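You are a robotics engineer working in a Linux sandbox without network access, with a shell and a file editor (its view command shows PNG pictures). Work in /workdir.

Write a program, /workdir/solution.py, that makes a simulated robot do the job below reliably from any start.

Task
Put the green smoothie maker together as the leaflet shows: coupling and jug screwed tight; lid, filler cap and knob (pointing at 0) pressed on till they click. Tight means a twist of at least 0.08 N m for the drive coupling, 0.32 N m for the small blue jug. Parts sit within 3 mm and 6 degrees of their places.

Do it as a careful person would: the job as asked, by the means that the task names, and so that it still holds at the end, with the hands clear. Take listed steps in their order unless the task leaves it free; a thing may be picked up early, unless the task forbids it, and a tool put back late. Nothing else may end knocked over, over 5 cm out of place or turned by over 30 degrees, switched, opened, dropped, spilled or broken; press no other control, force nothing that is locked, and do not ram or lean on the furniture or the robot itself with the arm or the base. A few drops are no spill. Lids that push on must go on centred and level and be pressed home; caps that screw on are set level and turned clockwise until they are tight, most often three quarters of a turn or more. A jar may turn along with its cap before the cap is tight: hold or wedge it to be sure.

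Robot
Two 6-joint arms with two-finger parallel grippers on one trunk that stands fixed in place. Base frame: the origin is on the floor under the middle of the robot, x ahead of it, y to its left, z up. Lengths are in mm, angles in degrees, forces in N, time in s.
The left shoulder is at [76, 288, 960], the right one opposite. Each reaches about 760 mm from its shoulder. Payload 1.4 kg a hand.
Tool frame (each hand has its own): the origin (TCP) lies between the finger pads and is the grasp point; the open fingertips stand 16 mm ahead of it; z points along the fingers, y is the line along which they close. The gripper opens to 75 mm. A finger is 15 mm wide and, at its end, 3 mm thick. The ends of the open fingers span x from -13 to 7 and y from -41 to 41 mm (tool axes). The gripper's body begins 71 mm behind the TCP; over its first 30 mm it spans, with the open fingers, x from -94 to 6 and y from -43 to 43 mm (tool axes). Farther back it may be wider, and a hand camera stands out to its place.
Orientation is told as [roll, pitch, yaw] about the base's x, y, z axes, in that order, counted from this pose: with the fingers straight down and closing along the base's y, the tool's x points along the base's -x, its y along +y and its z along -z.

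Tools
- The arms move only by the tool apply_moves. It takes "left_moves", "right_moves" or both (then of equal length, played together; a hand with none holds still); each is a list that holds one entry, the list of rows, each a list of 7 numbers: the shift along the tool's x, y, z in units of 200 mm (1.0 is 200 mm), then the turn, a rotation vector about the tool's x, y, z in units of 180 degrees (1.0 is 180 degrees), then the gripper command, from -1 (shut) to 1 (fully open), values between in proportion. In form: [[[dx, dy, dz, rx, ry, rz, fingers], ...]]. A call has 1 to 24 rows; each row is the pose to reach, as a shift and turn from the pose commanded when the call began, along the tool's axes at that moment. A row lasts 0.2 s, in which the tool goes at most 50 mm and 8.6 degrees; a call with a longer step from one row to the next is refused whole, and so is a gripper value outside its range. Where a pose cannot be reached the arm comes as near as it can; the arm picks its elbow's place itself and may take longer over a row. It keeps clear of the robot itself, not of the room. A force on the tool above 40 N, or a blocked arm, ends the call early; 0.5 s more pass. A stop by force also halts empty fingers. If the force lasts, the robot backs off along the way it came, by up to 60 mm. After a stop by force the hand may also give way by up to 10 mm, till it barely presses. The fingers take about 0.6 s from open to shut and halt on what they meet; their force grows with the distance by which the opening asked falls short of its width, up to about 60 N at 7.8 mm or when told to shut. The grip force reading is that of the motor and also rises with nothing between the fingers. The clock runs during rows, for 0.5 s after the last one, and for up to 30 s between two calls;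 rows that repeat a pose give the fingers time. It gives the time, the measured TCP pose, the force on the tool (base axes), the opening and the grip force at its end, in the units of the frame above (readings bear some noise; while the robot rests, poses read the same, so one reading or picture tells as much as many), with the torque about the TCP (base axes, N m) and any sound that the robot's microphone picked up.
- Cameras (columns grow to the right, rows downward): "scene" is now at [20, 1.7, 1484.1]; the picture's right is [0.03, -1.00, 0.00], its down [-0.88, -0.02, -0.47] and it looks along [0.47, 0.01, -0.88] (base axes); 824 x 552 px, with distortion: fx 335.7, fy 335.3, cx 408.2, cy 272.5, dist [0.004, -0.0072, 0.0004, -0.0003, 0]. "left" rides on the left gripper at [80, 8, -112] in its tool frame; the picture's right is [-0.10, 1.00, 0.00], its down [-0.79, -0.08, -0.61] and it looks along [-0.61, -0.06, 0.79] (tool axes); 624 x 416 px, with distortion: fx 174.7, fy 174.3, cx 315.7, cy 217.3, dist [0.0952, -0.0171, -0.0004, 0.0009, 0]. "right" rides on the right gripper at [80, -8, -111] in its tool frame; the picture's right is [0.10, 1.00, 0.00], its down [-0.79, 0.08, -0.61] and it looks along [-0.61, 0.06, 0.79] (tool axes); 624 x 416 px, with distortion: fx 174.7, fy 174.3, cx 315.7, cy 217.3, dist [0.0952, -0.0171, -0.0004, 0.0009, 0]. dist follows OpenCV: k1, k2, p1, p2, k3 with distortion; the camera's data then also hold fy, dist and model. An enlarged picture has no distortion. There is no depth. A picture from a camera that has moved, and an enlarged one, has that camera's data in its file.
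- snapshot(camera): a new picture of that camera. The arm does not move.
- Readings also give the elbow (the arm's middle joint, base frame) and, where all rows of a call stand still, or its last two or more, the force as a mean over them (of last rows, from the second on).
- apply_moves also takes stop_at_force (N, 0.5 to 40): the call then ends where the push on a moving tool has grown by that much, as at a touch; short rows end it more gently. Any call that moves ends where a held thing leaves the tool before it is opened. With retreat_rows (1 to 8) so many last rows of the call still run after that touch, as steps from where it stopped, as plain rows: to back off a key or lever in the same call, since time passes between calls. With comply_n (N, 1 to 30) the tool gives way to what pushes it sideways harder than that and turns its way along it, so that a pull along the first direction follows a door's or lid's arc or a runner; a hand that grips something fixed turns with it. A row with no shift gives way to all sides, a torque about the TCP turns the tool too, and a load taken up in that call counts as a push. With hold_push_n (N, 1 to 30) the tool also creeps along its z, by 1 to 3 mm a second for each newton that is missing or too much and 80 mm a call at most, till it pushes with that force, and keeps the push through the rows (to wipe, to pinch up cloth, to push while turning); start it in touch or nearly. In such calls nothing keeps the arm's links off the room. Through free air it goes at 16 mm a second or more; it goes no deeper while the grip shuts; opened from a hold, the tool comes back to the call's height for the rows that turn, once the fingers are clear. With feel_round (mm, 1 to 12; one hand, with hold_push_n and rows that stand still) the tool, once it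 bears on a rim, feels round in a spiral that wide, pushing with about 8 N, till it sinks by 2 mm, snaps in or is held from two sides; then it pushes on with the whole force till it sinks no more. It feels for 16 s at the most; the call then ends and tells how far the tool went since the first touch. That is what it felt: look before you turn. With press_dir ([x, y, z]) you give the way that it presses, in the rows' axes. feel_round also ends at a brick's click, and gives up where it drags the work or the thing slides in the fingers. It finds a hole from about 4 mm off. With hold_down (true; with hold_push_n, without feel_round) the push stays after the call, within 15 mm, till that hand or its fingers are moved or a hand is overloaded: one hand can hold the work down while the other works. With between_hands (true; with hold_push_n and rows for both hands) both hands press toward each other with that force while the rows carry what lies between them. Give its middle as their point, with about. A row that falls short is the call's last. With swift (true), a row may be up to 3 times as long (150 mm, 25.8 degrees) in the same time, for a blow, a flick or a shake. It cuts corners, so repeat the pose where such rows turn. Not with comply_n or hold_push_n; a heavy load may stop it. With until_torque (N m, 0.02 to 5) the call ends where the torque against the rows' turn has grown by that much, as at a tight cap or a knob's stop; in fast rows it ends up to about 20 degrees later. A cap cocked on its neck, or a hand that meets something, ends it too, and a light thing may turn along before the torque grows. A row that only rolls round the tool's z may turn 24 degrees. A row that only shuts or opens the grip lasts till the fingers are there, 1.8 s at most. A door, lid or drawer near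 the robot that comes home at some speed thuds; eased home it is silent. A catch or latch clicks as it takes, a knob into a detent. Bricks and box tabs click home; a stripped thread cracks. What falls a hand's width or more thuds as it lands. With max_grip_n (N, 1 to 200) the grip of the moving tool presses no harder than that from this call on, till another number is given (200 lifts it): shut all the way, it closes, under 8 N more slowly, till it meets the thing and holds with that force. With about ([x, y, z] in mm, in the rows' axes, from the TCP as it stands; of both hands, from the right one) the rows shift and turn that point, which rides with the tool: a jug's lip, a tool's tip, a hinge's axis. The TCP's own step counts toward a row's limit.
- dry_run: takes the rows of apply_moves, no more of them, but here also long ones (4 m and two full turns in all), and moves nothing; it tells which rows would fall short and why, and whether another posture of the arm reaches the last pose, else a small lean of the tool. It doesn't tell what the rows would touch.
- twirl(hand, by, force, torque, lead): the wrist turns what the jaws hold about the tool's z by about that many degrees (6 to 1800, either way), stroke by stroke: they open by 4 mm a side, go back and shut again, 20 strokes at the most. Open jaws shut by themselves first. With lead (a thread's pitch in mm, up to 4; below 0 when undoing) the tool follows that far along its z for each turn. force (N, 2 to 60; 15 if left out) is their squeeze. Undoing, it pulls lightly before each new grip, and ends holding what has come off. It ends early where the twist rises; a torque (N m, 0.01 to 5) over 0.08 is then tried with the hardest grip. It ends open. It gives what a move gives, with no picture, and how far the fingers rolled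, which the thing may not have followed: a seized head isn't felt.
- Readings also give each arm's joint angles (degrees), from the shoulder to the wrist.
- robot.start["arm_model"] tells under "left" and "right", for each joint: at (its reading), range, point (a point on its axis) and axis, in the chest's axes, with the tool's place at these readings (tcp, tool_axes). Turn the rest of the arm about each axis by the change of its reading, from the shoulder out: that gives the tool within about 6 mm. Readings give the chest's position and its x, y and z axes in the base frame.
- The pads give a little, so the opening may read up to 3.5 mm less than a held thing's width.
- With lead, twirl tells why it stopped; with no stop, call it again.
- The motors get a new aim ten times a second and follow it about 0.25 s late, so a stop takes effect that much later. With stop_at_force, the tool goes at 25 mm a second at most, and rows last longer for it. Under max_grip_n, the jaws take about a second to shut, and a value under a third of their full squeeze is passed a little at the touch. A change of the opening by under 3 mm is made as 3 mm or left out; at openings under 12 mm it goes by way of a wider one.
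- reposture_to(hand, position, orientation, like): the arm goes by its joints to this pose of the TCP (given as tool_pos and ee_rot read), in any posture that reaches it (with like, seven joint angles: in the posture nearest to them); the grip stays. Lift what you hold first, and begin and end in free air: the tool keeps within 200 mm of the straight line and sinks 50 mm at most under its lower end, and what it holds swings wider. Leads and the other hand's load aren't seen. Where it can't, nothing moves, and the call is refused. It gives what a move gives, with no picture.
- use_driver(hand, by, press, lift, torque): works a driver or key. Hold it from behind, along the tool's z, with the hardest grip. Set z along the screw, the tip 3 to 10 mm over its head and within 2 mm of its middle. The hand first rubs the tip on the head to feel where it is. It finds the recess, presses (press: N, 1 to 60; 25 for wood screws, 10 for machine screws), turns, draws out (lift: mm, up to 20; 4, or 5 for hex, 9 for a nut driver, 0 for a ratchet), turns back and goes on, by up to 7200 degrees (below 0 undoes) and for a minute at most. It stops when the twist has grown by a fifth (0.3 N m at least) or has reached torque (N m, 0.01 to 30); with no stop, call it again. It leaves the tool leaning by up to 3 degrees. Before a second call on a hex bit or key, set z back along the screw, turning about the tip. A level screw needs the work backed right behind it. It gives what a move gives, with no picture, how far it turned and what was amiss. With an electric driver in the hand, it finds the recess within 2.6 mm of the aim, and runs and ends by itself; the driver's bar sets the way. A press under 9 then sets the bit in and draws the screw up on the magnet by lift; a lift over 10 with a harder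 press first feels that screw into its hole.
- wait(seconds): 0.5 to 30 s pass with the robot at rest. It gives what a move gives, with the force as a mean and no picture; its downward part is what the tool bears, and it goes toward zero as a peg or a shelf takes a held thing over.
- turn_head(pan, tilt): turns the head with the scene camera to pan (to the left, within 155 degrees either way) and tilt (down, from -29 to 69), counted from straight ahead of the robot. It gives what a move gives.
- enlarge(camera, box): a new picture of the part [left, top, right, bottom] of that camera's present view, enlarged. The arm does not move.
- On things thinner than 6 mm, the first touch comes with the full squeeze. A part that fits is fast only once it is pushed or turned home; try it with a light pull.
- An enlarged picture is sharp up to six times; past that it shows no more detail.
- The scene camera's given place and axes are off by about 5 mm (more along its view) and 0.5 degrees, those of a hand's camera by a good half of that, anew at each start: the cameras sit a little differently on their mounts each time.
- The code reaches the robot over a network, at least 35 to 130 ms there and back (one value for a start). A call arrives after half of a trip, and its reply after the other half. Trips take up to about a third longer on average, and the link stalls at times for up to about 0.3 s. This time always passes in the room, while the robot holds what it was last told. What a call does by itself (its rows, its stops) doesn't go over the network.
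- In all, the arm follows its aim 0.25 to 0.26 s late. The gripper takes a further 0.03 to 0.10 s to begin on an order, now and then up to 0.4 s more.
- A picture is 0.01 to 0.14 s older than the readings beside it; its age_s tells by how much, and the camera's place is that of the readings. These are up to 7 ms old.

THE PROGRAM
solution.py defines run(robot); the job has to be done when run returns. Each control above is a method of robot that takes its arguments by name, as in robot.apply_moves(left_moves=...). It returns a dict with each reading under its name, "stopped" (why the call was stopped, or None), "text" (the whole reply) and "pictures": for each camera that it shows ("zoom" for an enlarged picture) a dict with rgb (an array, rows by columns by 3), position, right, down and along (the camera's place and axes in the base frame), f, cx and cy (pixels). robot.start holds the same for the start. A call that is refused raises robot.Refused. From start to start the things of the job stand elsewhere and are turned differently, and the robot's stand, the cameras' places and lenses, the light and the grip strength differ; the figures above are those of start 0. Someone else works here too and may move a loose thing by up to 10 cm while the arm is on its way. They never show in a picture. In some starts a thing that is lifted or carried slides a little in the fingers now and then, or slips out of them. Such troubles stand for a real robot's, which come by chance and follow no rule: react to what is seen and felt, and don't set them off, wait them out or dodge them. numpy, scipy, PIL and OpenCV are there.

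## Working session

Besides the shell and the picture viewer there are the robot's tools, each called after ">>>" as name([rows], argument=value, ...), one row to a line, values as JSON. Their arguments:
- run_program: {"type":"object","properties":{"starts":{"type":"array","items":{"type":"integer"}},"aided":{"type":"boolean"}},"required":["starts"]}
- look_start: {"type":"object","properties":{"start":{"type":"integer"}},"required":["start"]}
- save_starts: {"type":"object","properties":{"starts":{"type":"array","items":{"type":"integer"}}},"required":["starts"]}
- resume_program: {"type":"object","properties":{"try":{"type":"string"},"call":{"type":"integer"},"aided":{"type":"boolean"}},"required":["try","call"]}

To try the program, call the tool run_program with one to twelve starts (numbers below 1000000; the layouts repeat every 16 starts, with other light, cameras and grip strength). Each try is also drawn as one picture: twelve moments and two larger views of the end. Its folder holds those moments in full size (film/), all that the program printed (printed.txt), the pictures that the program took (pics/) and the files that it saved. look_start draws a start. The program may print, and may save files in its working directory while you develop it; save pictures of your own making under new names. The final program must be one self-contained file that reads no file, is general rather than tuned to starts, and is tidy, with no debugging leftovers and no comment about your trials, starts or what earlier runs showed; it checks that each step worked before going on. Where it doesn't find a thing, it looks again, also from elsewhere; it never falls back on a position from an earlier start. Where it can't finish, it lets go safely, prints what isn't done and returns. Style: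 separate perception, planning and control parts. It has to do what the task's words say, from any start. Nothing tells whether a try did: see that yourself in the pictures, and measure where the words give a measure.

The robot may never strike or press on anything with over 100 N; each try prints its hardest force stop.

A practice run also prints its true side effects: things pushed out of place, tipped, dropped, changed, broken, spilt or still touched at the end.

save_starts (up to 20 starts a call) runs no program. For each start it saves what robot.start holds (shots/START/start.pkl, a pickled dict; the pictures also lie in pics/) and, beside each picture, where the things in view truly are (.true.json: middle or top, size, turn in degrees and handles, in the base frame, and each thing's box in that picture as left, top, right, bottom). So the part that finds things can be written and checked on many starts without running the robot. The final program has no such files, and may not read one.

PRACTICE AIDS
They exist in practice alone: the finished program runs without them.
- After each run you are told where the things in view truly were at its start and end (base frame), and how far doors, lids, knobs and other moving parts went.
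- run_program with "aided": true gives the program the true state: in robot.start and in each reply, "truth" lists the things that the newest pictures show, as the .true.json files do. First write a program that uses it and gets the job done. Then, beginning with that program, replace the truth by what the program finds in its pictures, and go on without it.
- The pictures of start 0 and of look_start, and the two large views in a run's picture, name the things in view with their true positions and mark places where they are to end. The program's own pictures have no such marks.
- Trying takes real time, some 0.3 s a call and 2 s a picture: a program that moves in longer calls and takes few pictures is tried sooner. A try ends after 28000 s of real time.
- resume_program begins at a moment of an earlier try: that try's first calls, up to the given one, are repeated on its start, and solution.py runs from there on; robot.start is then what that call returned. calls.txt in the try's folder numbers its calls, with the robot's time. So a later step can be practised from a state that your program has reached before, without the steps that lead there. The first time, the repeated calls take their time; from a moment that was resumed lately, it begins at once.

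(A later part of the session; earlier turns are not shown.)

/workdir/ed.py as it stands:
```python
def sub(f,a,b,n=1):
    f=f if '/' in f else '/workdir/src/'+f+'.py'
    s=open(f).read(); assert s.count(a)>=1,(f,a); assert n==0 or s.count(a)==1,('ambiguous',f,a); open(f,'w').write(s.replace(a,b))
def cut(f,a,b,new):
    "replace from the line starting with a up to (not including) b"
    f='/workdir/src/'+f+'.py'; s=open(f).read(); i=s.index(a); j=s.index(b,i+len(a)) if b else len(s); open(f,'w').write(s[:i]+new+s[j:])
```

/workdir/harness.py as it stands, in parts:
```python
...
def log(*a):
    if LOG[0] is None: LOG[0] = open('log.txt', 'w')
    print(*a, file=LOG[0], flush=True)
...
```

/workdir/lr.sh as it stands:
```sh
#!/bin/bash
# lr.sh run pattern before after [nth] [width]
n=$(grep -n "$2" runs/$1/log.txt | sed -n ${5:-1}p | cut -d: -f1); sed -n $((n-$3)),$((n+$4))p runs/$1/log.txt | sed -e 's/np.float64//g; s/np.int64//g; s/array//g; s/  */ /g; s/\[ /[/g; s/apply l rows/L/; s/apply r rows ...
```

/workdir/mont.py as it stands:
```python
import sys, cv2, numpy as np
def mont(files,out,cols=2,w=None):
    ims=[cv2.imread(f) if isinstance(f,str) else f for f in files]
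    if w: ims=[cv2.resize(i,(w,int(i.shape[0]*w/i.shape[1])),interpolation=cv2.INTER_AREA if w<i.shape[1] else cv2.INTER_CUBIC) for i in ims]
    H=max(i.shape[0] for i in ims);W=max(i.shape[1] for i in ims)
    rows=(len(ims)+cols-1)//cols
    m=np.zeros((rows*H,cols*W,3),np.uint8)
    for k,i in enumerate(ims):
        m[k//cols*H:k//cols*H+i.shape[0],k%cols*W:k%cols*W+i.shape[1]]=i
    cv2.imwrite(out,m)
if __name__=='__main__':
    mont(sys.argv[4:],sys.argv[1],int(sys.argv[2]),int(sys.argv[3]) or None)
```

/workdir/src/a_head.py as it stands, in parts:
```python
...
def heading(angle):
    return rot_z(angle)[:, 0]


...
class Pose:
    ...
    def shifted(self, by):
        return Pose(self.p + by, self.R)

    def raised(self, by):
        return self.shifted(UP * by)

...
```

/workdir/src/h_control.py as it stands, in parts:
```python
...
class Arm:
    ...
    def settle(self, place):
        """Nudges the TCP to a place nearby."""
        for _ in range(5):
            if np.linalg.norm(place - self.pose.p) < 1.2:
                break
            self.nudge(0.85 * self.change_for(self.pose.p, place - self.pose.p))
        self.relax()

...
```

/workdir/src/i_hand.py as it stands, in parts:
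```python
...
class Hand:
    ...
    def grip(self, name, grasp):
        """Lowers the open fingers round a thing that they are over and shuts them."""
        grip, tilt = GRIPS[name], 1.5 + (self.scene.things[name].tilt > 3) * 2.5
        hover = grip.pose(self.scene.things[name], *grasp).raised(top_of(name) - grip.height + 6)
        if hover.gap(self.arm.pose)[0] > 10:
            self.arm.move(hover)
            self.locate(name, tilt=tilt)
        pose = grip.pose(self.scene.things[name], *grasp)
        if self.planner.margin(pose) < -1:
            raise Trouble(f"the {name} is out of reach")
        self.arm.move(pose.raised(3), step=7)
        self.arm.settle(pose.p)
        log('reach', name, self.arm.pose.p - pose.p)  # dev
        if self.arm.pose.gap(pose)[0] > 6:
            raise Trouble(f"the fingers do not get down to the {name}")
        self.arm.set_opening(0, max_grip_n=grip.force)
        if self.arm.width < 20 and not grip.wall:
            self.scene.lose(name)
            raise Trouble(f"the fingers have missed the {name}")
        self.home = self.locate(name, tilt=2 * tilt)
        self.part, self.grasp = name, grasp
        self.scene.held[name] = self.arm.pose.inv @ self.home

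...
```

View /tmp/m.png

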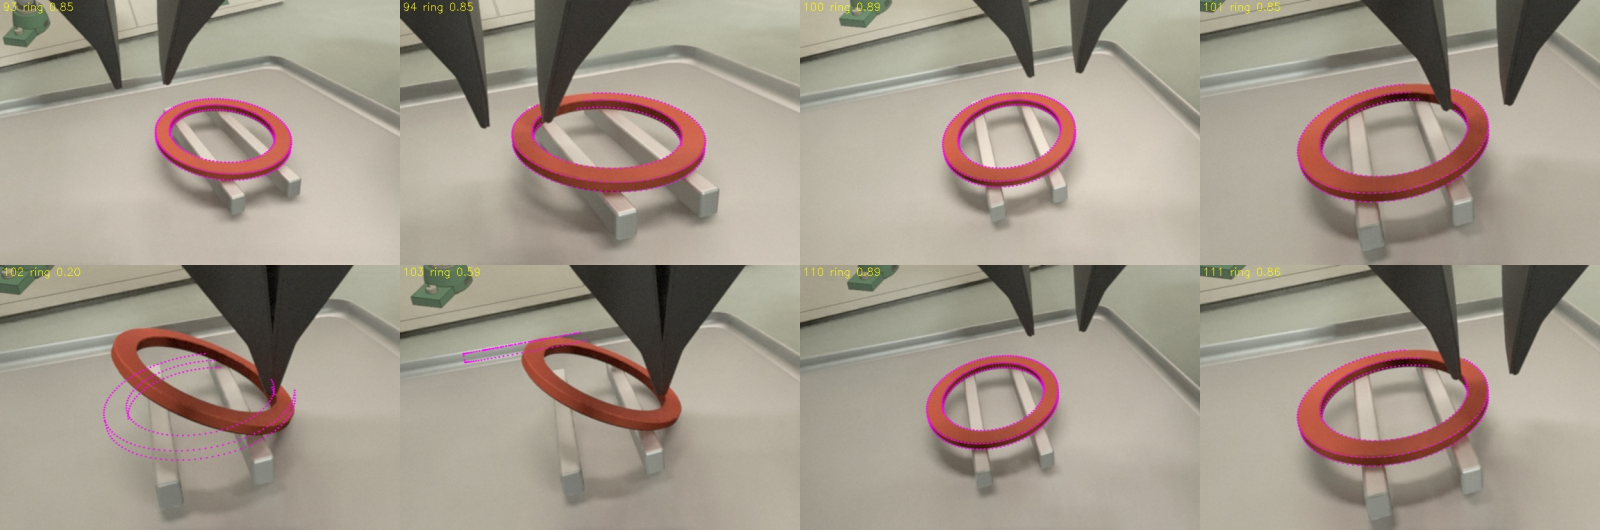

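```bash
cd /workdir; python3 - <<'E'
from ed import *
sub('i_hand','''        self.arm.settle(pose.p)
        log('reach',''','''        self.arm.settle(pose.p)
        high = self.arm.pose.p[2] - pose.p[2]
        if name == "ring" and high > 2:
            # The inner finger stands on one of the rails that the ring lies on.
            log('rail', self.arm.pose.p - pose.p)  # dev
            pose = pose.shifted(3.5 * grasp[2] * heading(grasp[0] + 90))
            self.arm.settle(pose.raised(high + 0.5).p)
            self.arm.settle(pose.p)
        log('reach',''')
E
grep -n "^gauge knob\|TROUBLE knob\|DONE knob\|^plan.*knob\|reach knob" runs/035_start160/log.txt | sed -e 's/np.float64//g; s/np.int64//g; s/array//g; s/  */ /g' | cut -c1-130 | head -50
```

```text
65:plan knob -inf ((-180), (-45), 0) 119.63309153419897
95:plan stop knob [248. 162. 744.] 2.526907515738944 ((0), (-35), 0) -55
96:plan stop knob [248. 186. 744.] 2.5422159571645992 ((0), (-35), 0) -65
97:plan stop knob [248. 210. 744.] 2.531721908934221 ((0), (-35), 0) -70
98:plan stop knob [272. 162. 744.] 2.516675265229196 ((0), (-35), 0) -75
99:plan stop knob [272. 186. 744.] 2.5279227451950645 ((0), (-35), 0) -80
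109:reach knob [-0.8 0.3 0.4]
120:plan knob 1.5326326330201503 ((-95), (25), 0) 0.4496183479604383
132:reach knob [ 2.4 -0.3 -0.6]
146:gauge knob est [ 0.8 0.6 17.5] yaw 0.2 tilt 0.2 | true [-0.5 -0.3 17.5] ] yaw 126.0 tilt 1
161:gauge knob est [-0.7 -0.1 8. ] yaw 0.2 tilt 0.9 | true [-1.5 -1.3 8.5] ] yaw 125.0 tilt 1
171:gauge knob est [0.4 0.1 7.2] yaw 0.9 tilt 0.6 | true [-0.5 -1.3 7.5] ] yaw 126.0 tilt 1
190:gauge knob est [-0.8 0.9 7.3] yaw -1.4 tilt 1.2 | true [-2.5 -0.3 7.5] ] yaw 124.0 tilt 2
212:gauge knob est [-1.6 -0.5 8. ] yaw -0.2 tilt 1.1 | true [-2.5 -1.3 7.5] ] yaw 125.0 tilt 2
227:gauge knob est [0.3 1. 7.4] yaw 0.9 tilt 0.8 | true [-0.5 -0.3 7.5] ] yaw 126.0 tilt 1
252:gauge knob est [-1.4 0.7 7.8] yaw -0.9 tilt 0.6 | true [-2.5 -0.3 7.5] ] yaw 125.0 tilt 2
263:gauge knob est [ 0.1 -0.1 7.4] yaw -1.1 tilt 0.6 | true [-1.5 -1.3 8.5] ] yaw 125.0 tilt 1
279:gauge knob est [-0.2 0.6 7.7] yaw 1.9 tilt 0.7 | true [-0.5 -0.3 7.5] ] yaw 127.0 tilt 1
292:gauge knob est [-0.7 -1.5 8. ] yaw -0.5 tilt 1.2 | true [-1.5 -2.3 7.5] ] yaw 125.0 tilt 2
313:gauge knob est [ 1.9 -1.1 7.9] yaw -0.8 tilt 1.1 | true [ 1.5 -2.3 7.5] ] yaw 125.0 tilt 2
337:gauge knob est [-3. 1.4 8.2] yaw 0.9 tilt 2.2 | true [-3.5 -0.3 7.5] ] yaw 126.0 tilt 3
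352:gauge knob est [-0. -1.4 8. ] yaw 0.3 tilt 1.5 | true [-0.5 -2.3 7.5] ] yaw 126.0 tilt 2
365:gauge knob est [0.9 1.4 7.6] yaw -0.5 tilt 2.1 | true [ 0.5 -0.3 7.5] ] yaw 125.0 tilt 3
385:TROUBLE knob the knob does not go in
425:plan knob 1.5326907794255225 ((-95), (25), 0) 0.18955029766090092
435:reach knob [-0. -0.9 -0.3]
449:gauge knob est [ 0.6 1.3 16.6] yaw 0.3 tilt 0.0 | true [-0.5 -0.3 16.5] ] yaw 126.0 tilt 1
473:gauge knob est [-0.5 0.8 8. ] yaw 0.2 tilt 0.7 | true [-1.5 -0.3 8.5] ] yaw 126.0 tilt 1
503:gauge knob est [ 0.3 -0.3 7.6] yaw 1.0 tilt 0.5 | true [-0.5 -1.3 7.5] ] yaw 126.0 tilt 1
534:gauge knob est [ 0.2 -0.2 7.5] yaw -0.4 tilt 0.8 | true [-0.5 -1.3 7.5] ] yaw 125.0 tilt 1
543:gauge knob est [-0.2 -0.5 7.9] yaw -0.6 tilt 1.1 | true [-1.5 -1.3 7.5] ] yaw 125.0 tilt 2
552:gauge knob est [0.5 0.5 2.3] yaw 1.5 tilt 1.0 | true [-0.5 -0.3 2.5] ] yaw 126.0 tilt 1
558:gauge knob est [0.7 0.4 0.7] yaw 1.2 tilt 1.0 | true [ 0.5 -1.3 0.5] ] yaw 126.0 tilt 2
580:reach knob [0.4 0.1 0.5]
585:gauge knob est [ 0.8 0.4 -0.5] yaw 2.8 tilt 0.3 | true [ 0.5 -1.3 -0.5] ] yaw 127.0 tilt 0
593:DONE knob
```

```bash
cd /workdir; for d in runs/03[15]_start*; do echo -n "$(basename $d | cut -c10-): "; for p in knob coupling foot ring jug lid cap; do echo -n "$(grep -c "^gauge $p" $d/log.txt) "; done; echo -n " | "; done | fold -w 200; echo; grep -h TROUBLE runs/035*/log.txt | sort | uniq -c; ./lr.sh 035_start173 "TROUBLE jug" 14 6;  ./lr.sh 035_start163 "TROUBLE knob" 5 1; ./lr.sh 035_start167 "TROUBLE knob" 5 1
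```

```text
144: 3 2 2 3 0 0 0  | 145: 4 2 2 3 2 2 2  | 146: 4 5 2 3 2 2 2  | 147: 7 2 2 3 2 2 2  | 148: 5 2 3 3 3 2 2  | 149: 18 2 2 3 0 0 0  | 150: 3 2 2 3 2 2 2  | 151: 5 2 2 3 2 2 2  | 154: 3 2 2 3 2 2 2  | 1
55: 0 0 0 0 0 0 0  | 156: 3 2 2 3 2 2 2  | 159: 12 2 2 3 2 2 2  | 160: 22 2 2 3 2 2 2  | 162: 10 3 2 3 2 2 2  | 163: 3 2 2 3 2 2 2  | 164: 3 2 2 3 2 2 2  | 165: 4 2 2 3 2 2 2  | 167: 3 5 2 3 3 2 2  | 
168: 3 2 2 3 2 2 2  | 169: 0 0 0 0 0 0 0  | 171: 3 2 2 3 2 2 2  | 173: 8 2 2 3 5 2 0  | 174: 7 2 2 3 2 2 2  | 175: 13 2 2 3 2 2 2  | 
      9 TROUBLE cap the fingers do not get down to the cap
      1 TROUBLE jug the base is not where it was
      3 TROUBLE knob the base is not where it was
      8 TROUBLE knob the knob and its seat are not both within reach
      1 TROUBLE knob the knob does not go in
      2 TROUBLE knob the knob is not where it was
      2 TROUBLE ring the fingers do not get down to the ring
      1 TROUBLE ring the ring is not where it was
 #626 t666.5 R 1 p[486. 57.6 1003.1] F[-2.2 -2.7 8. ] w3.7/54 
line [6.5 1.3 0. ] high 10.4 [1 0 1 1 0]
 #627 t667.3 R 1 p[486.6 56.6 1002.7] F[-2.7 -2.3 10.5] w3.7/54 
line [6.2 0.6 0. ] high 10.1 [1 0 1 1 0]
 #628 t668.1 R 1 p[486.3 57.4 1002.5] F[-2.2 -2. 11.6] w3.7/54 
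line [6. 1.2 0. ] high 9.9 [1 0 1 1 0]
 #629 t668.8 R 1 p[486.4 57.5 1002.2] F[-3.2 -1.8 12.8] w3.7/54 
 #630 t670.0 R 3 p[486.3 57.9 1002. ] F[-3.3 -2.4 14.5] w3.7/54 
 #631 t670.8 R 1 p[486.3 58.1 1001.7] F[-4.9 -4. 14.8] w3.7/54 
 #632 t671.6 R 1 p[486.1 58.4 1001.7] F[-2.5 -0.7 16.2] w3.7/54 
held jug [531.8 25.6 862.1] yaw -56.8 tilt 3.2 q 0.78 547 moved [0.3 -0.4 0.2] true jug [524.6 24.2 860. ] yaw -58.0 tilt 4
look base [523.2 20.2 726.3] yaw -179.2 tilt 1.0 q 0.61 41 moved [-1.6 -1.7 0.1] true base [515.5 13.2 740. ] yaw -178.0 tilt 0
 #635 t673.8 R 3 p[486.2 58.6 1001.7] F[-3.6 -0.5 15.9] w3.7/54 
look base [521. 20.3 721.1] yaw -179.6 tilt 3.0 q 0.71 38 moved [-3.8 -1.6 -5.2] true base [515.5 13.2 740. ] yaw -178.0 tilt 0
TROUBLE jug the base is not where it was
 #637 t676.5 R 6 p[487.1 58.3 1019. ] F[-1.8 -1.1 -1.6] w3.7/54 
 #638 t681.5 R 22 p[604.2 -206.9 909.4] F[-2.4 0.3 -2.2] w3.7/54 
 #639 t682.9 R 4 p[603.9 -203.9 890.8] F[0.8 -0.1 -1.3] w3.7/54 
 #640 t684.0 R 3 p[603.9 -205.9 887.4] F[-0.3 0.3 -1.9] w3.7/54 
 #641 t685.2 R 3 p[604.2 -205.5 887.5] F[-0.5 -0.7 0. ] w3.7/54 
 #642 t686.0 R 1 p[603.8 -204.7 887.5] F[-0.1 -0.5 -0.7] w3.7/54 
plan stop knob [272. 222. 744.] 2.9315366192239605 ((5), (-15), 0) -80
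 #56 t80.6 L 19 p[225.3 130.6 810. ] F[0.1 0.9 0.3] w44.0/0 
look knob [205.1 116.5 744.9] yaw 86.9 tilt 0.5 q 0.26 129 moved [-11.1 -11.3 0.9] true knob [285. 199. 744.] yaw 78.0 tilt 2
 #58 t82.2 L 3 p[225.2 130.6 810. ] F[0. 0.3 0.8] w44.0/0 
look knob [204.3 117.3 746.1] yaw 78.8 tilt 3.7 q 0.27 128 moved [-11.9 -10.6 2.1] true knob [284. 199. 744.] yaw 78.0 tilt 0
TROUBLE knob the knob is not where it was
 #60 t87.1 L 19 p[231. 428.5 999.1] F[0.9 -0.8 -0.5] w44.0/0 
plan stop knob [512. 126. 744.] 2.9709320817727636 ((-30), (15), 0) 60
 #91 t114.4 L 16 p[426.8 226.6 809.6] F[0.4 0. 1.3] w44.0/0 
look knob [432.6 197.6 747.5] yaw -42.9 tilt 0.0 q 0.23 122 moved [-1.7 -26.8 3.5] true knob [488. 266. 744.] yaw -31.0 tilt 0
 #93 t115.9 L 3 p[426.7 226.6 809.5] F[-0.1 -0.4 0.5] w44.0/0 
look knob [433.6 224.3 744.3] yaw -43.1 tilt 0.0 q 0.10 128 moved [-0.7 0. 0.3] true knob [488. 266. 744.] yaw -31.0 tilt 0
TROUBLE knob the knob is not where it was
 #95 t120.2 L 16 p[228.2 430.8 998. ] F[-0.1 -0.4 -0.7] w44.0/0 
```

```bash
cd /workdir; ./lr.sh 035_start173 "TROUBLE jug" 112 -14 1 150 | grep -v "^ #" | head -64
```

```text
look jug [613.4 -257.3 742.9] yaw -92.6 tilt 0.4 q 0.85 490 moved [-0.7 -0.2 -0.8] true jug [610.5 -255.6 744. ] yaw -94.0 tilt 0
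reach jug [0. 0.2 -0.4]
look jug [612.4 -256.5 743.9] yaw -93.3 tilt 0.3 q 0.76 544 moved [-0.9 0.8 1. ] true jug [609.9 -254.6 744. ] yaw -95.0 tilt 0
held jug [611.5 -256.6 766.4] yaw -93.3 tilt 0.5 q 0.77 544 moved [-0. 0.3 -0.2] true jug [608.9 -254.6 765. ] yaw -95.0 tilt 0
look base [522.2 16.2 741.3] yaw -178.4 tilt 0.3 q 0.59 107 moved [5.4 3.3 1.9] true base [515.5 13.2 740. ] yaw -178.0 tilt 0
look base [528.9 19.9 740.8] yaw -178.6 tilt 4.7 q 0.73 103 moved [12.1 7. 1.3] true base [515.5 13.2 740. ] yaw -178.0 tilt 0
held jug [516. 15.8 893.4] yaw -57.3 tilt 1.0 q 0.75 546 moved [0.1 0.5 -0.2] true jug [509.9 12.4 890. ] yaw -59.0 tilt 1
look base [527.9 19. 741.5] yaw -179.0 tilt 4.7 q 0.62 71 moved [-1. -0.9 0.7] true base [515.5 13.2 740. ] yaw -178.0 tilt 0
look base [525.5 20.8 733.1] yaw -178.8 tilt 0.8 q 0.80 55 moved [-3.5 0.9 -7.7] true base [515.5 13.2 740. ] yaw -178.0 tilt 0
gauge jug est [-6.2 -3.8 23.7] yaw 0.0 tilt 4.5 | true [-6.1 -0.6 10. ] ] yaw -59.0 tilt 4
line [-10.8 -1.1 0. ] high 19.8 [1 0 1 1 0]
line [-4.9 -0.4 0. ] high 10.3 [1 0 1 0 0]
line [-0.4 0.2 0. ] high 8.2 [1 0 0 0 0]
line [1.7 0.6 0. ] high 7.1 [1 0 1 1 0]
line [1.9 0.1 0. ] high 7.0 [1 0 1 0 0]
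line [1.9 0.7 0. ] high 7.0 [1 0 1 1 0]
line [2. 1. 0.] high 6.7 [0 0 1 1 0]
line [1.9 0.4 0. ] high 6.9 [0 0 1 0 0]
line [2. 1. 0.] high 6.8 [0 0 1 1 0]
line [1.9 -0.1 0. ] high 6.9 [0 0 1 0 0]
line [1.9 0.4 0. ] high 6.7 [0 0 1 0 0]
line [1.8 0.5 0. ] high 7.0 [0 0 1 0 0]
held jug [529.4 21.4 863.9] yaw -58.1 tilt 4.9 q 0.78 546 moved [0.4 -0.3 0.2] true jug [518.9 17.4 859. ] yaw -59.0 tilt 5
look base [526.5 22.6 727.5] yaw -179.4 tilt 1.0 q 0.84 61 moved [1.1 1.8 -5.6] true base [515.5 13.2 740. ] yaw -178.0 tilt 0
gauge jug est [2.5 -0.1 21.4] yaw 0.4 tilt 5.1 | true [2.9 2.4 4. ] ] yaw -59.0 tilt 5
line [-0.8 1.4 0. ] high 13.0 [1 0 1 1 0]
line [1.8 0.5 0. ] high 13.5 [1 0 1 0 0]
line [1.4 -2.3 0. ] high 13.8 [1 0 1 1 0]
line [1.4 0.1 0. ] high 13.2 [1 0 1 0 0]
line [1.6 -0.3 0. ] high 12.7 [1 0 1 0 0]
line [1.6 0.2 0. ] high 12.0 [1 0 1 0 0]
line [1.7 0.1 0. ] high 11.9 [1 0 1 0 0]
line [2. 0.1 0. ] high 11.5 [1 0 1 0 0]
line [2.3 1.2 0. ] high 11.2 [1 0 1 1 0]
line [2.3 0.9 0. ] high 10.8 [1 0 1 1 0]
line [2.8 0.8 0. ] high 10.4 [1 0 1 1 0]
line [3. 0.3 0. ] high 9.7 [1 0 1 0 0]
held jug [531.8 24.9 862.5] yaw -58.1 tilt 4.2 q 0.80 547 moved [-0. -1.5 0.5] true jug [522.9 21.4 859. ] yaw -59.0 tilt 4
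look base [524.8 21.9 726.3] yaw -179.2 tilt 0.9 q 0.73 51 moved [-1.7 -0.7 -1.3] true base [515.5 13.2 740. ] yaw -178.0 tilt 0
gauge jug est [7.1 4. 21.3] yaw 0.3 tilt 4.5 | true [6.9 6.4 4. ] ] yaw -59.0 tilt 4
line [6.6 2.2 0. ] high 9.5 [1 0 1 1 0]
line [6.4 1.7 0. ] high 13.2 [1 0 1 1 0]
line [6.7 1.1 0. ] high 13.0 [1 0 1 1 0]
line [6.8 5.1 0. ] high 12.0 [1 0 1 1 0]
line [6.4 3. 0. ] high 11.9 [1 0 1 1 0]
line [6.5 2.6 0. ] high 11.5 [1 0 1 1 0]
line [6.7 1.9 0. ] high 11.3 [1 0 1 1 0]
line [6.7 1.6 0. ] high 10.9 [1 0 1 1 0]
line [6.7 1.6 0. ] high 10.9 [1 0 1 1 0]
```

```bash
cd /workdir; ./lr.sh 035_start173 "TROUBLE jug" 135 -100 1 150 | grep "plan\|look base"; grep "^plan jug" runs/03[15]*/log.txt | grep -v inf | sed -e 's/np.float64//g; s/np.int64//g; s/  */ /g' | awk '{printf "%s %.2f %s %s %s %.0f; ", substr($1,15,3), $3,$4,$5,$6,$7}'; echo; ls runs/035_start173/dbg/*_jug.jpg | head -8 | xargs -n1 basename | tr '\n' ' '; cd runs/035_start173/dbg; n=$(ls *_jug.jpg | sed -n 4p | cut -c1-3); fs=$(ls *.jpg | awk -v n=$n 'substr($0,1,3)+0>n+0' | head -8); python3 ../../../mont.py /tmp/m.png 4 450 $fs
```

```text
look base [518. 13.4 739.6] yaw -177.9 tilt 0.3 q 0.98 217 moved [-0.4 -0.2 0. ] true base [515.5 13.2 740. ] yaw -178.0 tilt 0
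look base [517.4 12.8 739.7] yaw -178.0 tilt 0.3 q 0.97 218 moved [-0.6 -0.6 0. ] true base [515.5 13.2 740. ] yaw -178.0 tilt 0
look base [516.8 12.9 739.5] yaw -177.9 tilt 0.2 q 0.98 237 moved [-0.6 0.1 -0.2] true base [515.5 13.2 740. ] yaw -178.0 tilt 0
plan jug 0.9926276399430334 ((5), (40), 1) 31.508864467795092
145 1.33 ((-10), (35), -1) -140; 146 1.56 ((-40), (25), -1) 12; 147 1.53 ((-40), (30), -1) 74; 148 1.60 ((-40), (25), -1) 60; 150 1.53 ((-5), (30), 1) 30; 150 1.53 ((-5), (30), 1) 30; 151 1.32 ((-15), (35), -1) -133; 154 1.33 ((0), (35), 1) 39; 156 1.53 ((5), (30), 1) -139; 156 1.53 ((5), (30), 1) -139; 159 1.53 ((-40), (30), 1) -92; 160 1.60 ((-40), (25), -1) 48; 162 1.53 ((-40), (30), -1) 27; 163 1.60 ((-40), (25), 1) 89; 164 1.53 ((-15), (30), -1) 42; 164 1.53 ((-15), (30), -1) 42; 165 1.57 ((-15), (25), 1) 59; 165 1.57 ((-15), (25), 1) 59; 167 1.27 ((0), (35), 1) -104; 168 0.99 ((0), (40), 1) 25; 171 1.61 ((-15), (25), 1) 33; 173 0.99 ((5), (40), 1) 32; 173 0.99 ((15), (40), -1) 5; 174 1.53 ((0), (30), -1) -146; 175 1.61 ((-40), (25), 1) -105; 
133_jug.jpg 134_jug.jpg 135_jug.jpg 136_jug.jpg 139_jug.jpg 142_jug.jpg 144_jug.jpg 146_jug.jpg 
```

View /tmp/m.png

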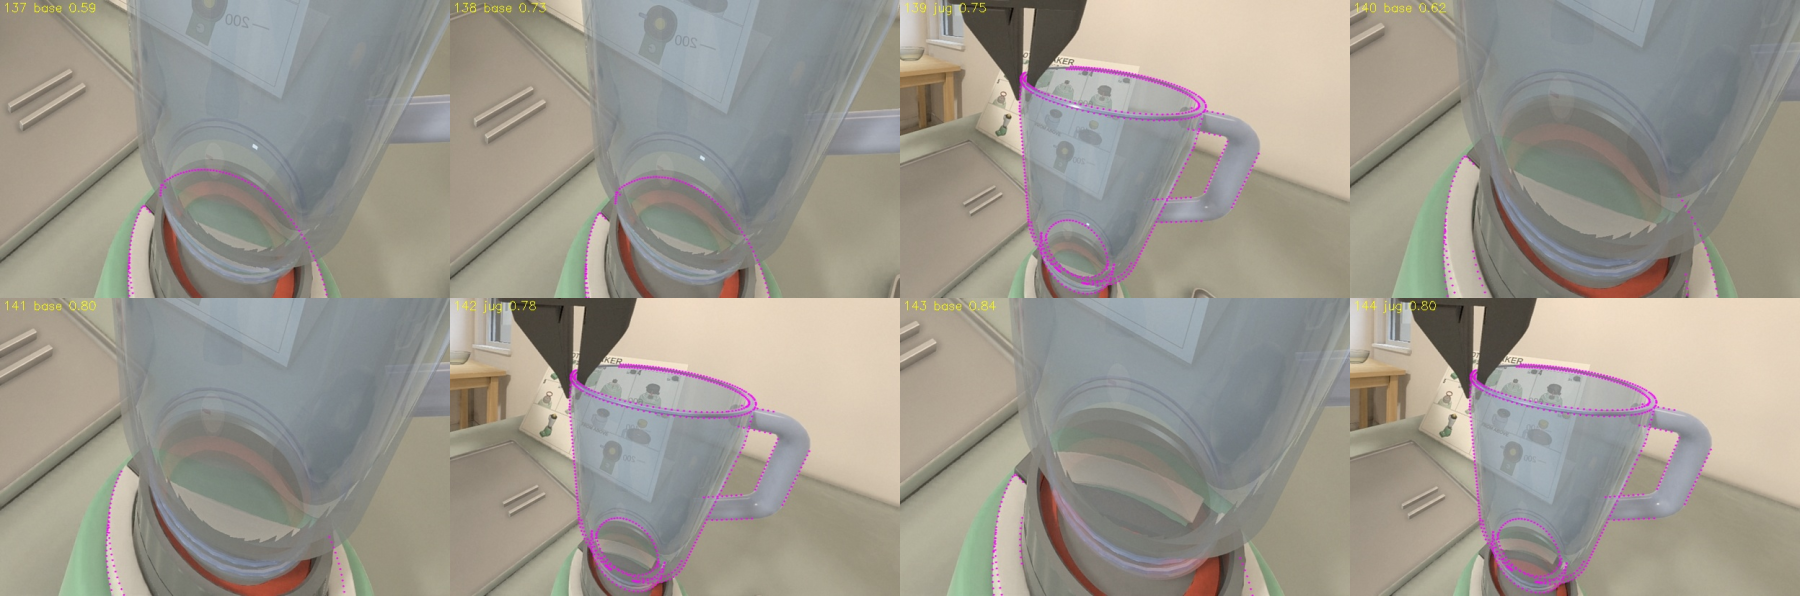

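```bash
cd /workdir; for d in runs/03[15]_start*; do l=$(grep "^plan jug" $d/log.txt | grep -v inf | tail -1 | sed -e 's/np.int64//g' | awk '{print $5}'); grep -B1 "^gauge jug" $d/log.txt | grep -v "^--" | head -4 | sed -e 's/  */ /g; s/\[ /[/g' | awk -v d=${d: -3} -v l=$l '/^look/{z=$5; for(i=1;i<=NF;i++) if($i=="q"){q=$(i+1);c=$(i+2)}} /^gauge/{s=$0; sub(/gauge jug est /,"",s); sub(/yaw[^|]*tilt/,"t",s); sub(/\] yaw.*/,"",s); printf "%s %s z%s q%s n%s %s ;  ", d,l,z,q,c,s} END{print ""}'; done | grep . | cut -c1-200; sed -n '/^def refine/,/^def search/p' src/c_fit.py
```

```text
145 (35), z739.1] q0.90 n232 [0.1 -1.1 17.2] t 0.1 | true [0.2 -2.5 16. ]  ;  145 (35), z739.1] q0.91 n240 [0.3 -0.4 4.6] t 1.2 | true [0.9 0.2 3. ]  ;  
146 (25), z739.6] q0.93 n299 [-0.8 -1.3 18. ] t 0.5 | true [0.2 -0.6 18. ]  ;  146 (25), z739.8] q0.91 n315 [0.6 -0.1 4.5] t 1.3 | true [1.2 -0.6 3. ]  ;  
147 (30), z741.3] q0.83 n339 [-1.4 3.5 12.1] t 1.3 | true [-0.3 2.6 11. ]  ;  147 (30), z740.8] q0.83 n342 [-0.3 0.6 5.1] t 1.8 | true [1.7 -1.4 3. ]  ;  
148 (25), z739.8] q0.88 n236 [-1.6 0.9 11.5] t 1.2 | true [0.5 0.8 10. ]  ;  148 (25), z738.2] q0.91 n230 [2. 0.4 9.7] t 1.2 | true [4.5 -0.2 8. ]  ;  
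150 (30), z741.2] q0.83 n260 [-1.4 -1.7 14. ] t 0.9 | true [-0.8 -1.5 14. ]  ;  150 (30), z740.5] q0.85 n241 [0.2 1. 4.5] t 1.4 | true [1.2 0.5 4. ]  ;  
151 (35), z740.4] q0.92 n239 [-0.5 -1. 13.8] t 0.6 | true [-0.6 -1.6 13. ]  ;  151 (35), z739.7] q0.91 n222 [1.4 -0.8 4.7] t 1.3 | true [2.7 -0.4 3. ]  ;  
154 (35), z740.3] q0.76 n156 [-1.6 -2.4 10.5] t 0.9 | true [-0.4 -2. 9. ]  ;  154 (35), z739.6] q0.87 n141 [-0.1 -0.1 4.7] t 1.1 | true [0.6 1. 4. ]  ;  
156 (30), z741.3] q0.90 n255 [-3.5 0.3 11.5] t 0.7 | true [-2.2 0.9 10. ]  ;  156 (30), z740.3] q0.92 n227 [0.1 0.2 5.2] t 0.8 | true [0.8 0.9 4. ]  ;  
159 (30), z739.6] q0.88 n245 [-3.7 -1.5 12.9] t 0.7 | true [-3. -1.1 12. ]  ;  159 (30), z739.1] q0.91 n256 [0.1 0. 6. ] t 1.0 | true [1.2 -0.4 5. ]  ;  
160 (25), z742.2] q0.86 n306 [0.5 1.7 11.6] t 0.7 | true [0.9 1.1 11. ]  ;  160 (25), z740.8] q0.87 n297 [0.2 0.3 6.3] t 1.2 | true [0.9 -0.9 5. ]  ;  
162 (30), z742.5] q0.87 n342 [-1.5 1.7 9.6] t 1.0 | true [-0.9 1.2 10. ]  ;  162 (30), z740.6] q0.87 n306 [-0.6 -0.5 6.2] t 0.9 | true [0.1 -0.8 5. ]  ;  
163 (25), z740.3] q0.80 n358 [0.8 -0.5 17.9] t 0.1 | true [1. -1.4 18. ]  ;  163 (25), z739.7] q0.80 n328 [-0. 0. 6.4] t 1.4 | true [2. -1.4 5. ]  ;  
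164 (30), z740.1] q0.91 n236 [-1.5 -0.2 12.3] t 1.2 | true [-0.3 -0.4 11. ]  ;  164 (30), z739.6] q0.92 n233 [0.9 0.6 6. ] t 1.4 | true [0.7 -0.4 5. ]  ;  
165 (25), z740.9] q0.85 n255 [-2.1 -0.1 14.5] t 1.2 | true [-1.2 -0.2 13. ]  ;  165 (25), z739.7] q0.90 n238 [0.1 -0.5 5.3] t 2.0 | true [2. 1.1 2. ]  ;  
167 (35), z740.9] q0.73 n140 [-1.7 1.2 15.4] t 0.5 | true [0. 1.1 14. ]  ;  167 (35), z739.8] q0.75 n126 [5.9 3.7 9.4] t 0.2 | true [5. 3.1 9. ]  ;  
168 (40), z739.9] q0.69 n75 [-2.9 -1.2 15.7] t 0.6 | true [-1.7 -1. 14. ]  ;  168 (40), z739.9] q0.74 n85 [1.1 -0. 5.6] t 0.9 | true [1.6 1.2 4. ]  ;  
171 (25), z740.9] q0.92 n242 [1.5 0.2 14.6] t 0.2 | true [1.3 -2.3 14. ]  ;  171 (25), z740.4] q0.96 n242 [0.2 0.9 4.9] t 1.2 | true [1.3 0.7 3. ]  ;  
173 (40), z733.1] q0.80 n55 [-6.2 -3.8 23.7] t 4.5 | true [-6.1 -0.6 10. ]  ;  173 (40), z727.5] q0.84 n61 [2.5 -0.1 21.4] t 5.1 | true [2.9 2.4 4. ]  ;  
174 (30), z739.9] q0.95 n233 [-1.5 -0.7 18.7] t 0.2 | true [-3. -3.2 17. ]  ;  174 (30), z739.5] q0.92 n243 [0.2 0.3 4.8] t 1.1 | true [1. -0.2 4. ]  ;  
175 (25), z739.4] q0.85 n289 [-2.8 -0.1 10.4] t 1.1 | true [-2.4 -0.6 9. ]  ;  175 (25), z738.7] q0.89 n280 [0.4 0.8 4.6] t 1.2 | true [0.6 -0.6 3. ]  ;  
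def refine(view, shape, pose, others=(), prior=None, slack=(20, 20, 20, 4, 4, 10), start=1.5):
    """Fits a pose to the picture's edges, starting within about `start` mm of them.

    The pose is drawn toward the prior with the given slack (mm and degrees, in the prior's axes).
    """
    prior = prior or pose
    axes = np.kron(np.eye(2), prior.R)
    stiffness = axes @ np.diag(1 / np.array(slack, float) ** 2) @ axes.T
    scale = view.scale(pose.p)
    floor = max(0.8, 0.2 * scale)
    information = np.zeros((6, 6))
    for turn, spread in enumerate(np.geomspace(max(start * scale, 1.5 * floor), floor, 9)):
        if turn % 3 == 0:
            points, tangents = visible_edges(view, shape, pose, others)
        if len(points) < 12:
            return Fit(pose, 0.0, 0, information)
        pixels, normals = edge_pixels(view, pose, points, tangents)
        offset, strength = nearest_edges(view, pixels, normals, min(spread, 25))
        local = view.pose.inv @ (pose @ points)
        depth = np.maximum(local[:, 2:], 10)
        toward = np.hstack([normals, -np.sum(normals * local[:, :2] / depth, axis=1, keepdims=True)])
        toward = (view.f / depth * toward) @ view.pose.R.T
        jacobian = np.hstack([toward, np.radians(np.cross(points @ pose.R.T, toward))])
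        away = np.concatenate([pose.p - prior.p, rot_vector(pose.R @ prior.R.T)])
        step = np.zeros(6)
        for _ in range(3):
            weight = strength / (1 + ((offset - jacobian @ step) / spread) ** 2) ** 2 / (3 * spread) ** 2
            information = jacobian.T @ (weight[:, None] * jacobian)
            step = np.linalg.solve(information + stiffness, jacobian.T @ (weight * offset) - stiffness @ away)
        pose = Pose(pose.p + step[:3], rot(step[3:]) @ pose.R)
    inside = view.shows(pixels, 3)
    close = np.abs(offset - jacobian @ step) < 1.6 * floor
    quality = np.sum(close * np.minimum(1, 2.5 * strength)) / max(inside.sum(), 0.6 * len(inside))
    return Fit(pose, quality, int(inside.sum()), information)
```

```bash
cd /workdir; ls; wc -l src/*.py; cat build.sh
```

```text
__pycache__
base1.pkl
baseviews.pkl
build.sh
bundle.py
cal12.pkl
cal12b.pkl
dev.py
dev_run.py
devvis.py
dv.py
ed.py
exp1.py
exp2.py
exp3.py
exp4.py
exp5.py
exp6.py
exp7.py
exp8.py
exp9.py
exp_from.py
exp_knob.py
exp_left.py
exp_pull.py
fails.py
glyphs.pkl
harness.py
ik.py
ims_base.pkl
ims_foot.pkl
ims_knob.pkl
kin.py
lg.sh
lr.sh
lv.sh
mont.py
pics
res1.pkl
runs
shapes0.py
shapes1.py
shots
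solution.py
src
src_v1
src_v2
src_v3
src_v4
src_v5
src_v6
src_v7
start0
t1.py
t10.py
t11.py
t12.py
t13.py
t14.py
t15.py
t16.py
t17.py
t18.py
t19.py
t2.py
t20.py
t21.py
t22.py
t23.py
t24.py
t25.py
t26.py
t27.py
t28.py
t29.py
t3.py
t30.py
t31.py
t32.py
t33.py
t34.py
t35.py
t36.py
t37.py
t38.py
t39.py
t4.py
t40.py
t41.py
t42.py
t43.py
t44.py
t45.py
t46.py
t47.py
t48.py
t49.py
t5.py
t50.py
t51.py
t52.py
t53.py
t54.py
t55.py
t56.py
t57.py
t58.py
t59.py
t6.py
t60.py
t61.py
t62.py
t63.py
t64.py
t7.py
t8.py
t9.py
vis0.py
which.py
   115 src/a_head.py
   148 src/b_models.py
    85 src/b_parts.py
   221 src/c_fit.py
   257 src/d_calib.py
   161 src/e_survey.py
    70 src/f_kin.py
   338 src/g_plan.py
   232 src/h_control.py
   408 src/i_hand.py
   200 src/j_job.py
  2235 total
#!/bin/bash
# build.sh [extra dev files...] -> solution.py
cd /workdir
cat $(for f in a_head f_kin b_models b_parts c_fit d_calib e_survey g_plan h_control i_hand j_job; do [ -f src/$f.py ] && echo src/$f.py; done) "$@" > solution.py
python3 -c "import solution" && echo built $(wc -l < solution.py)
```

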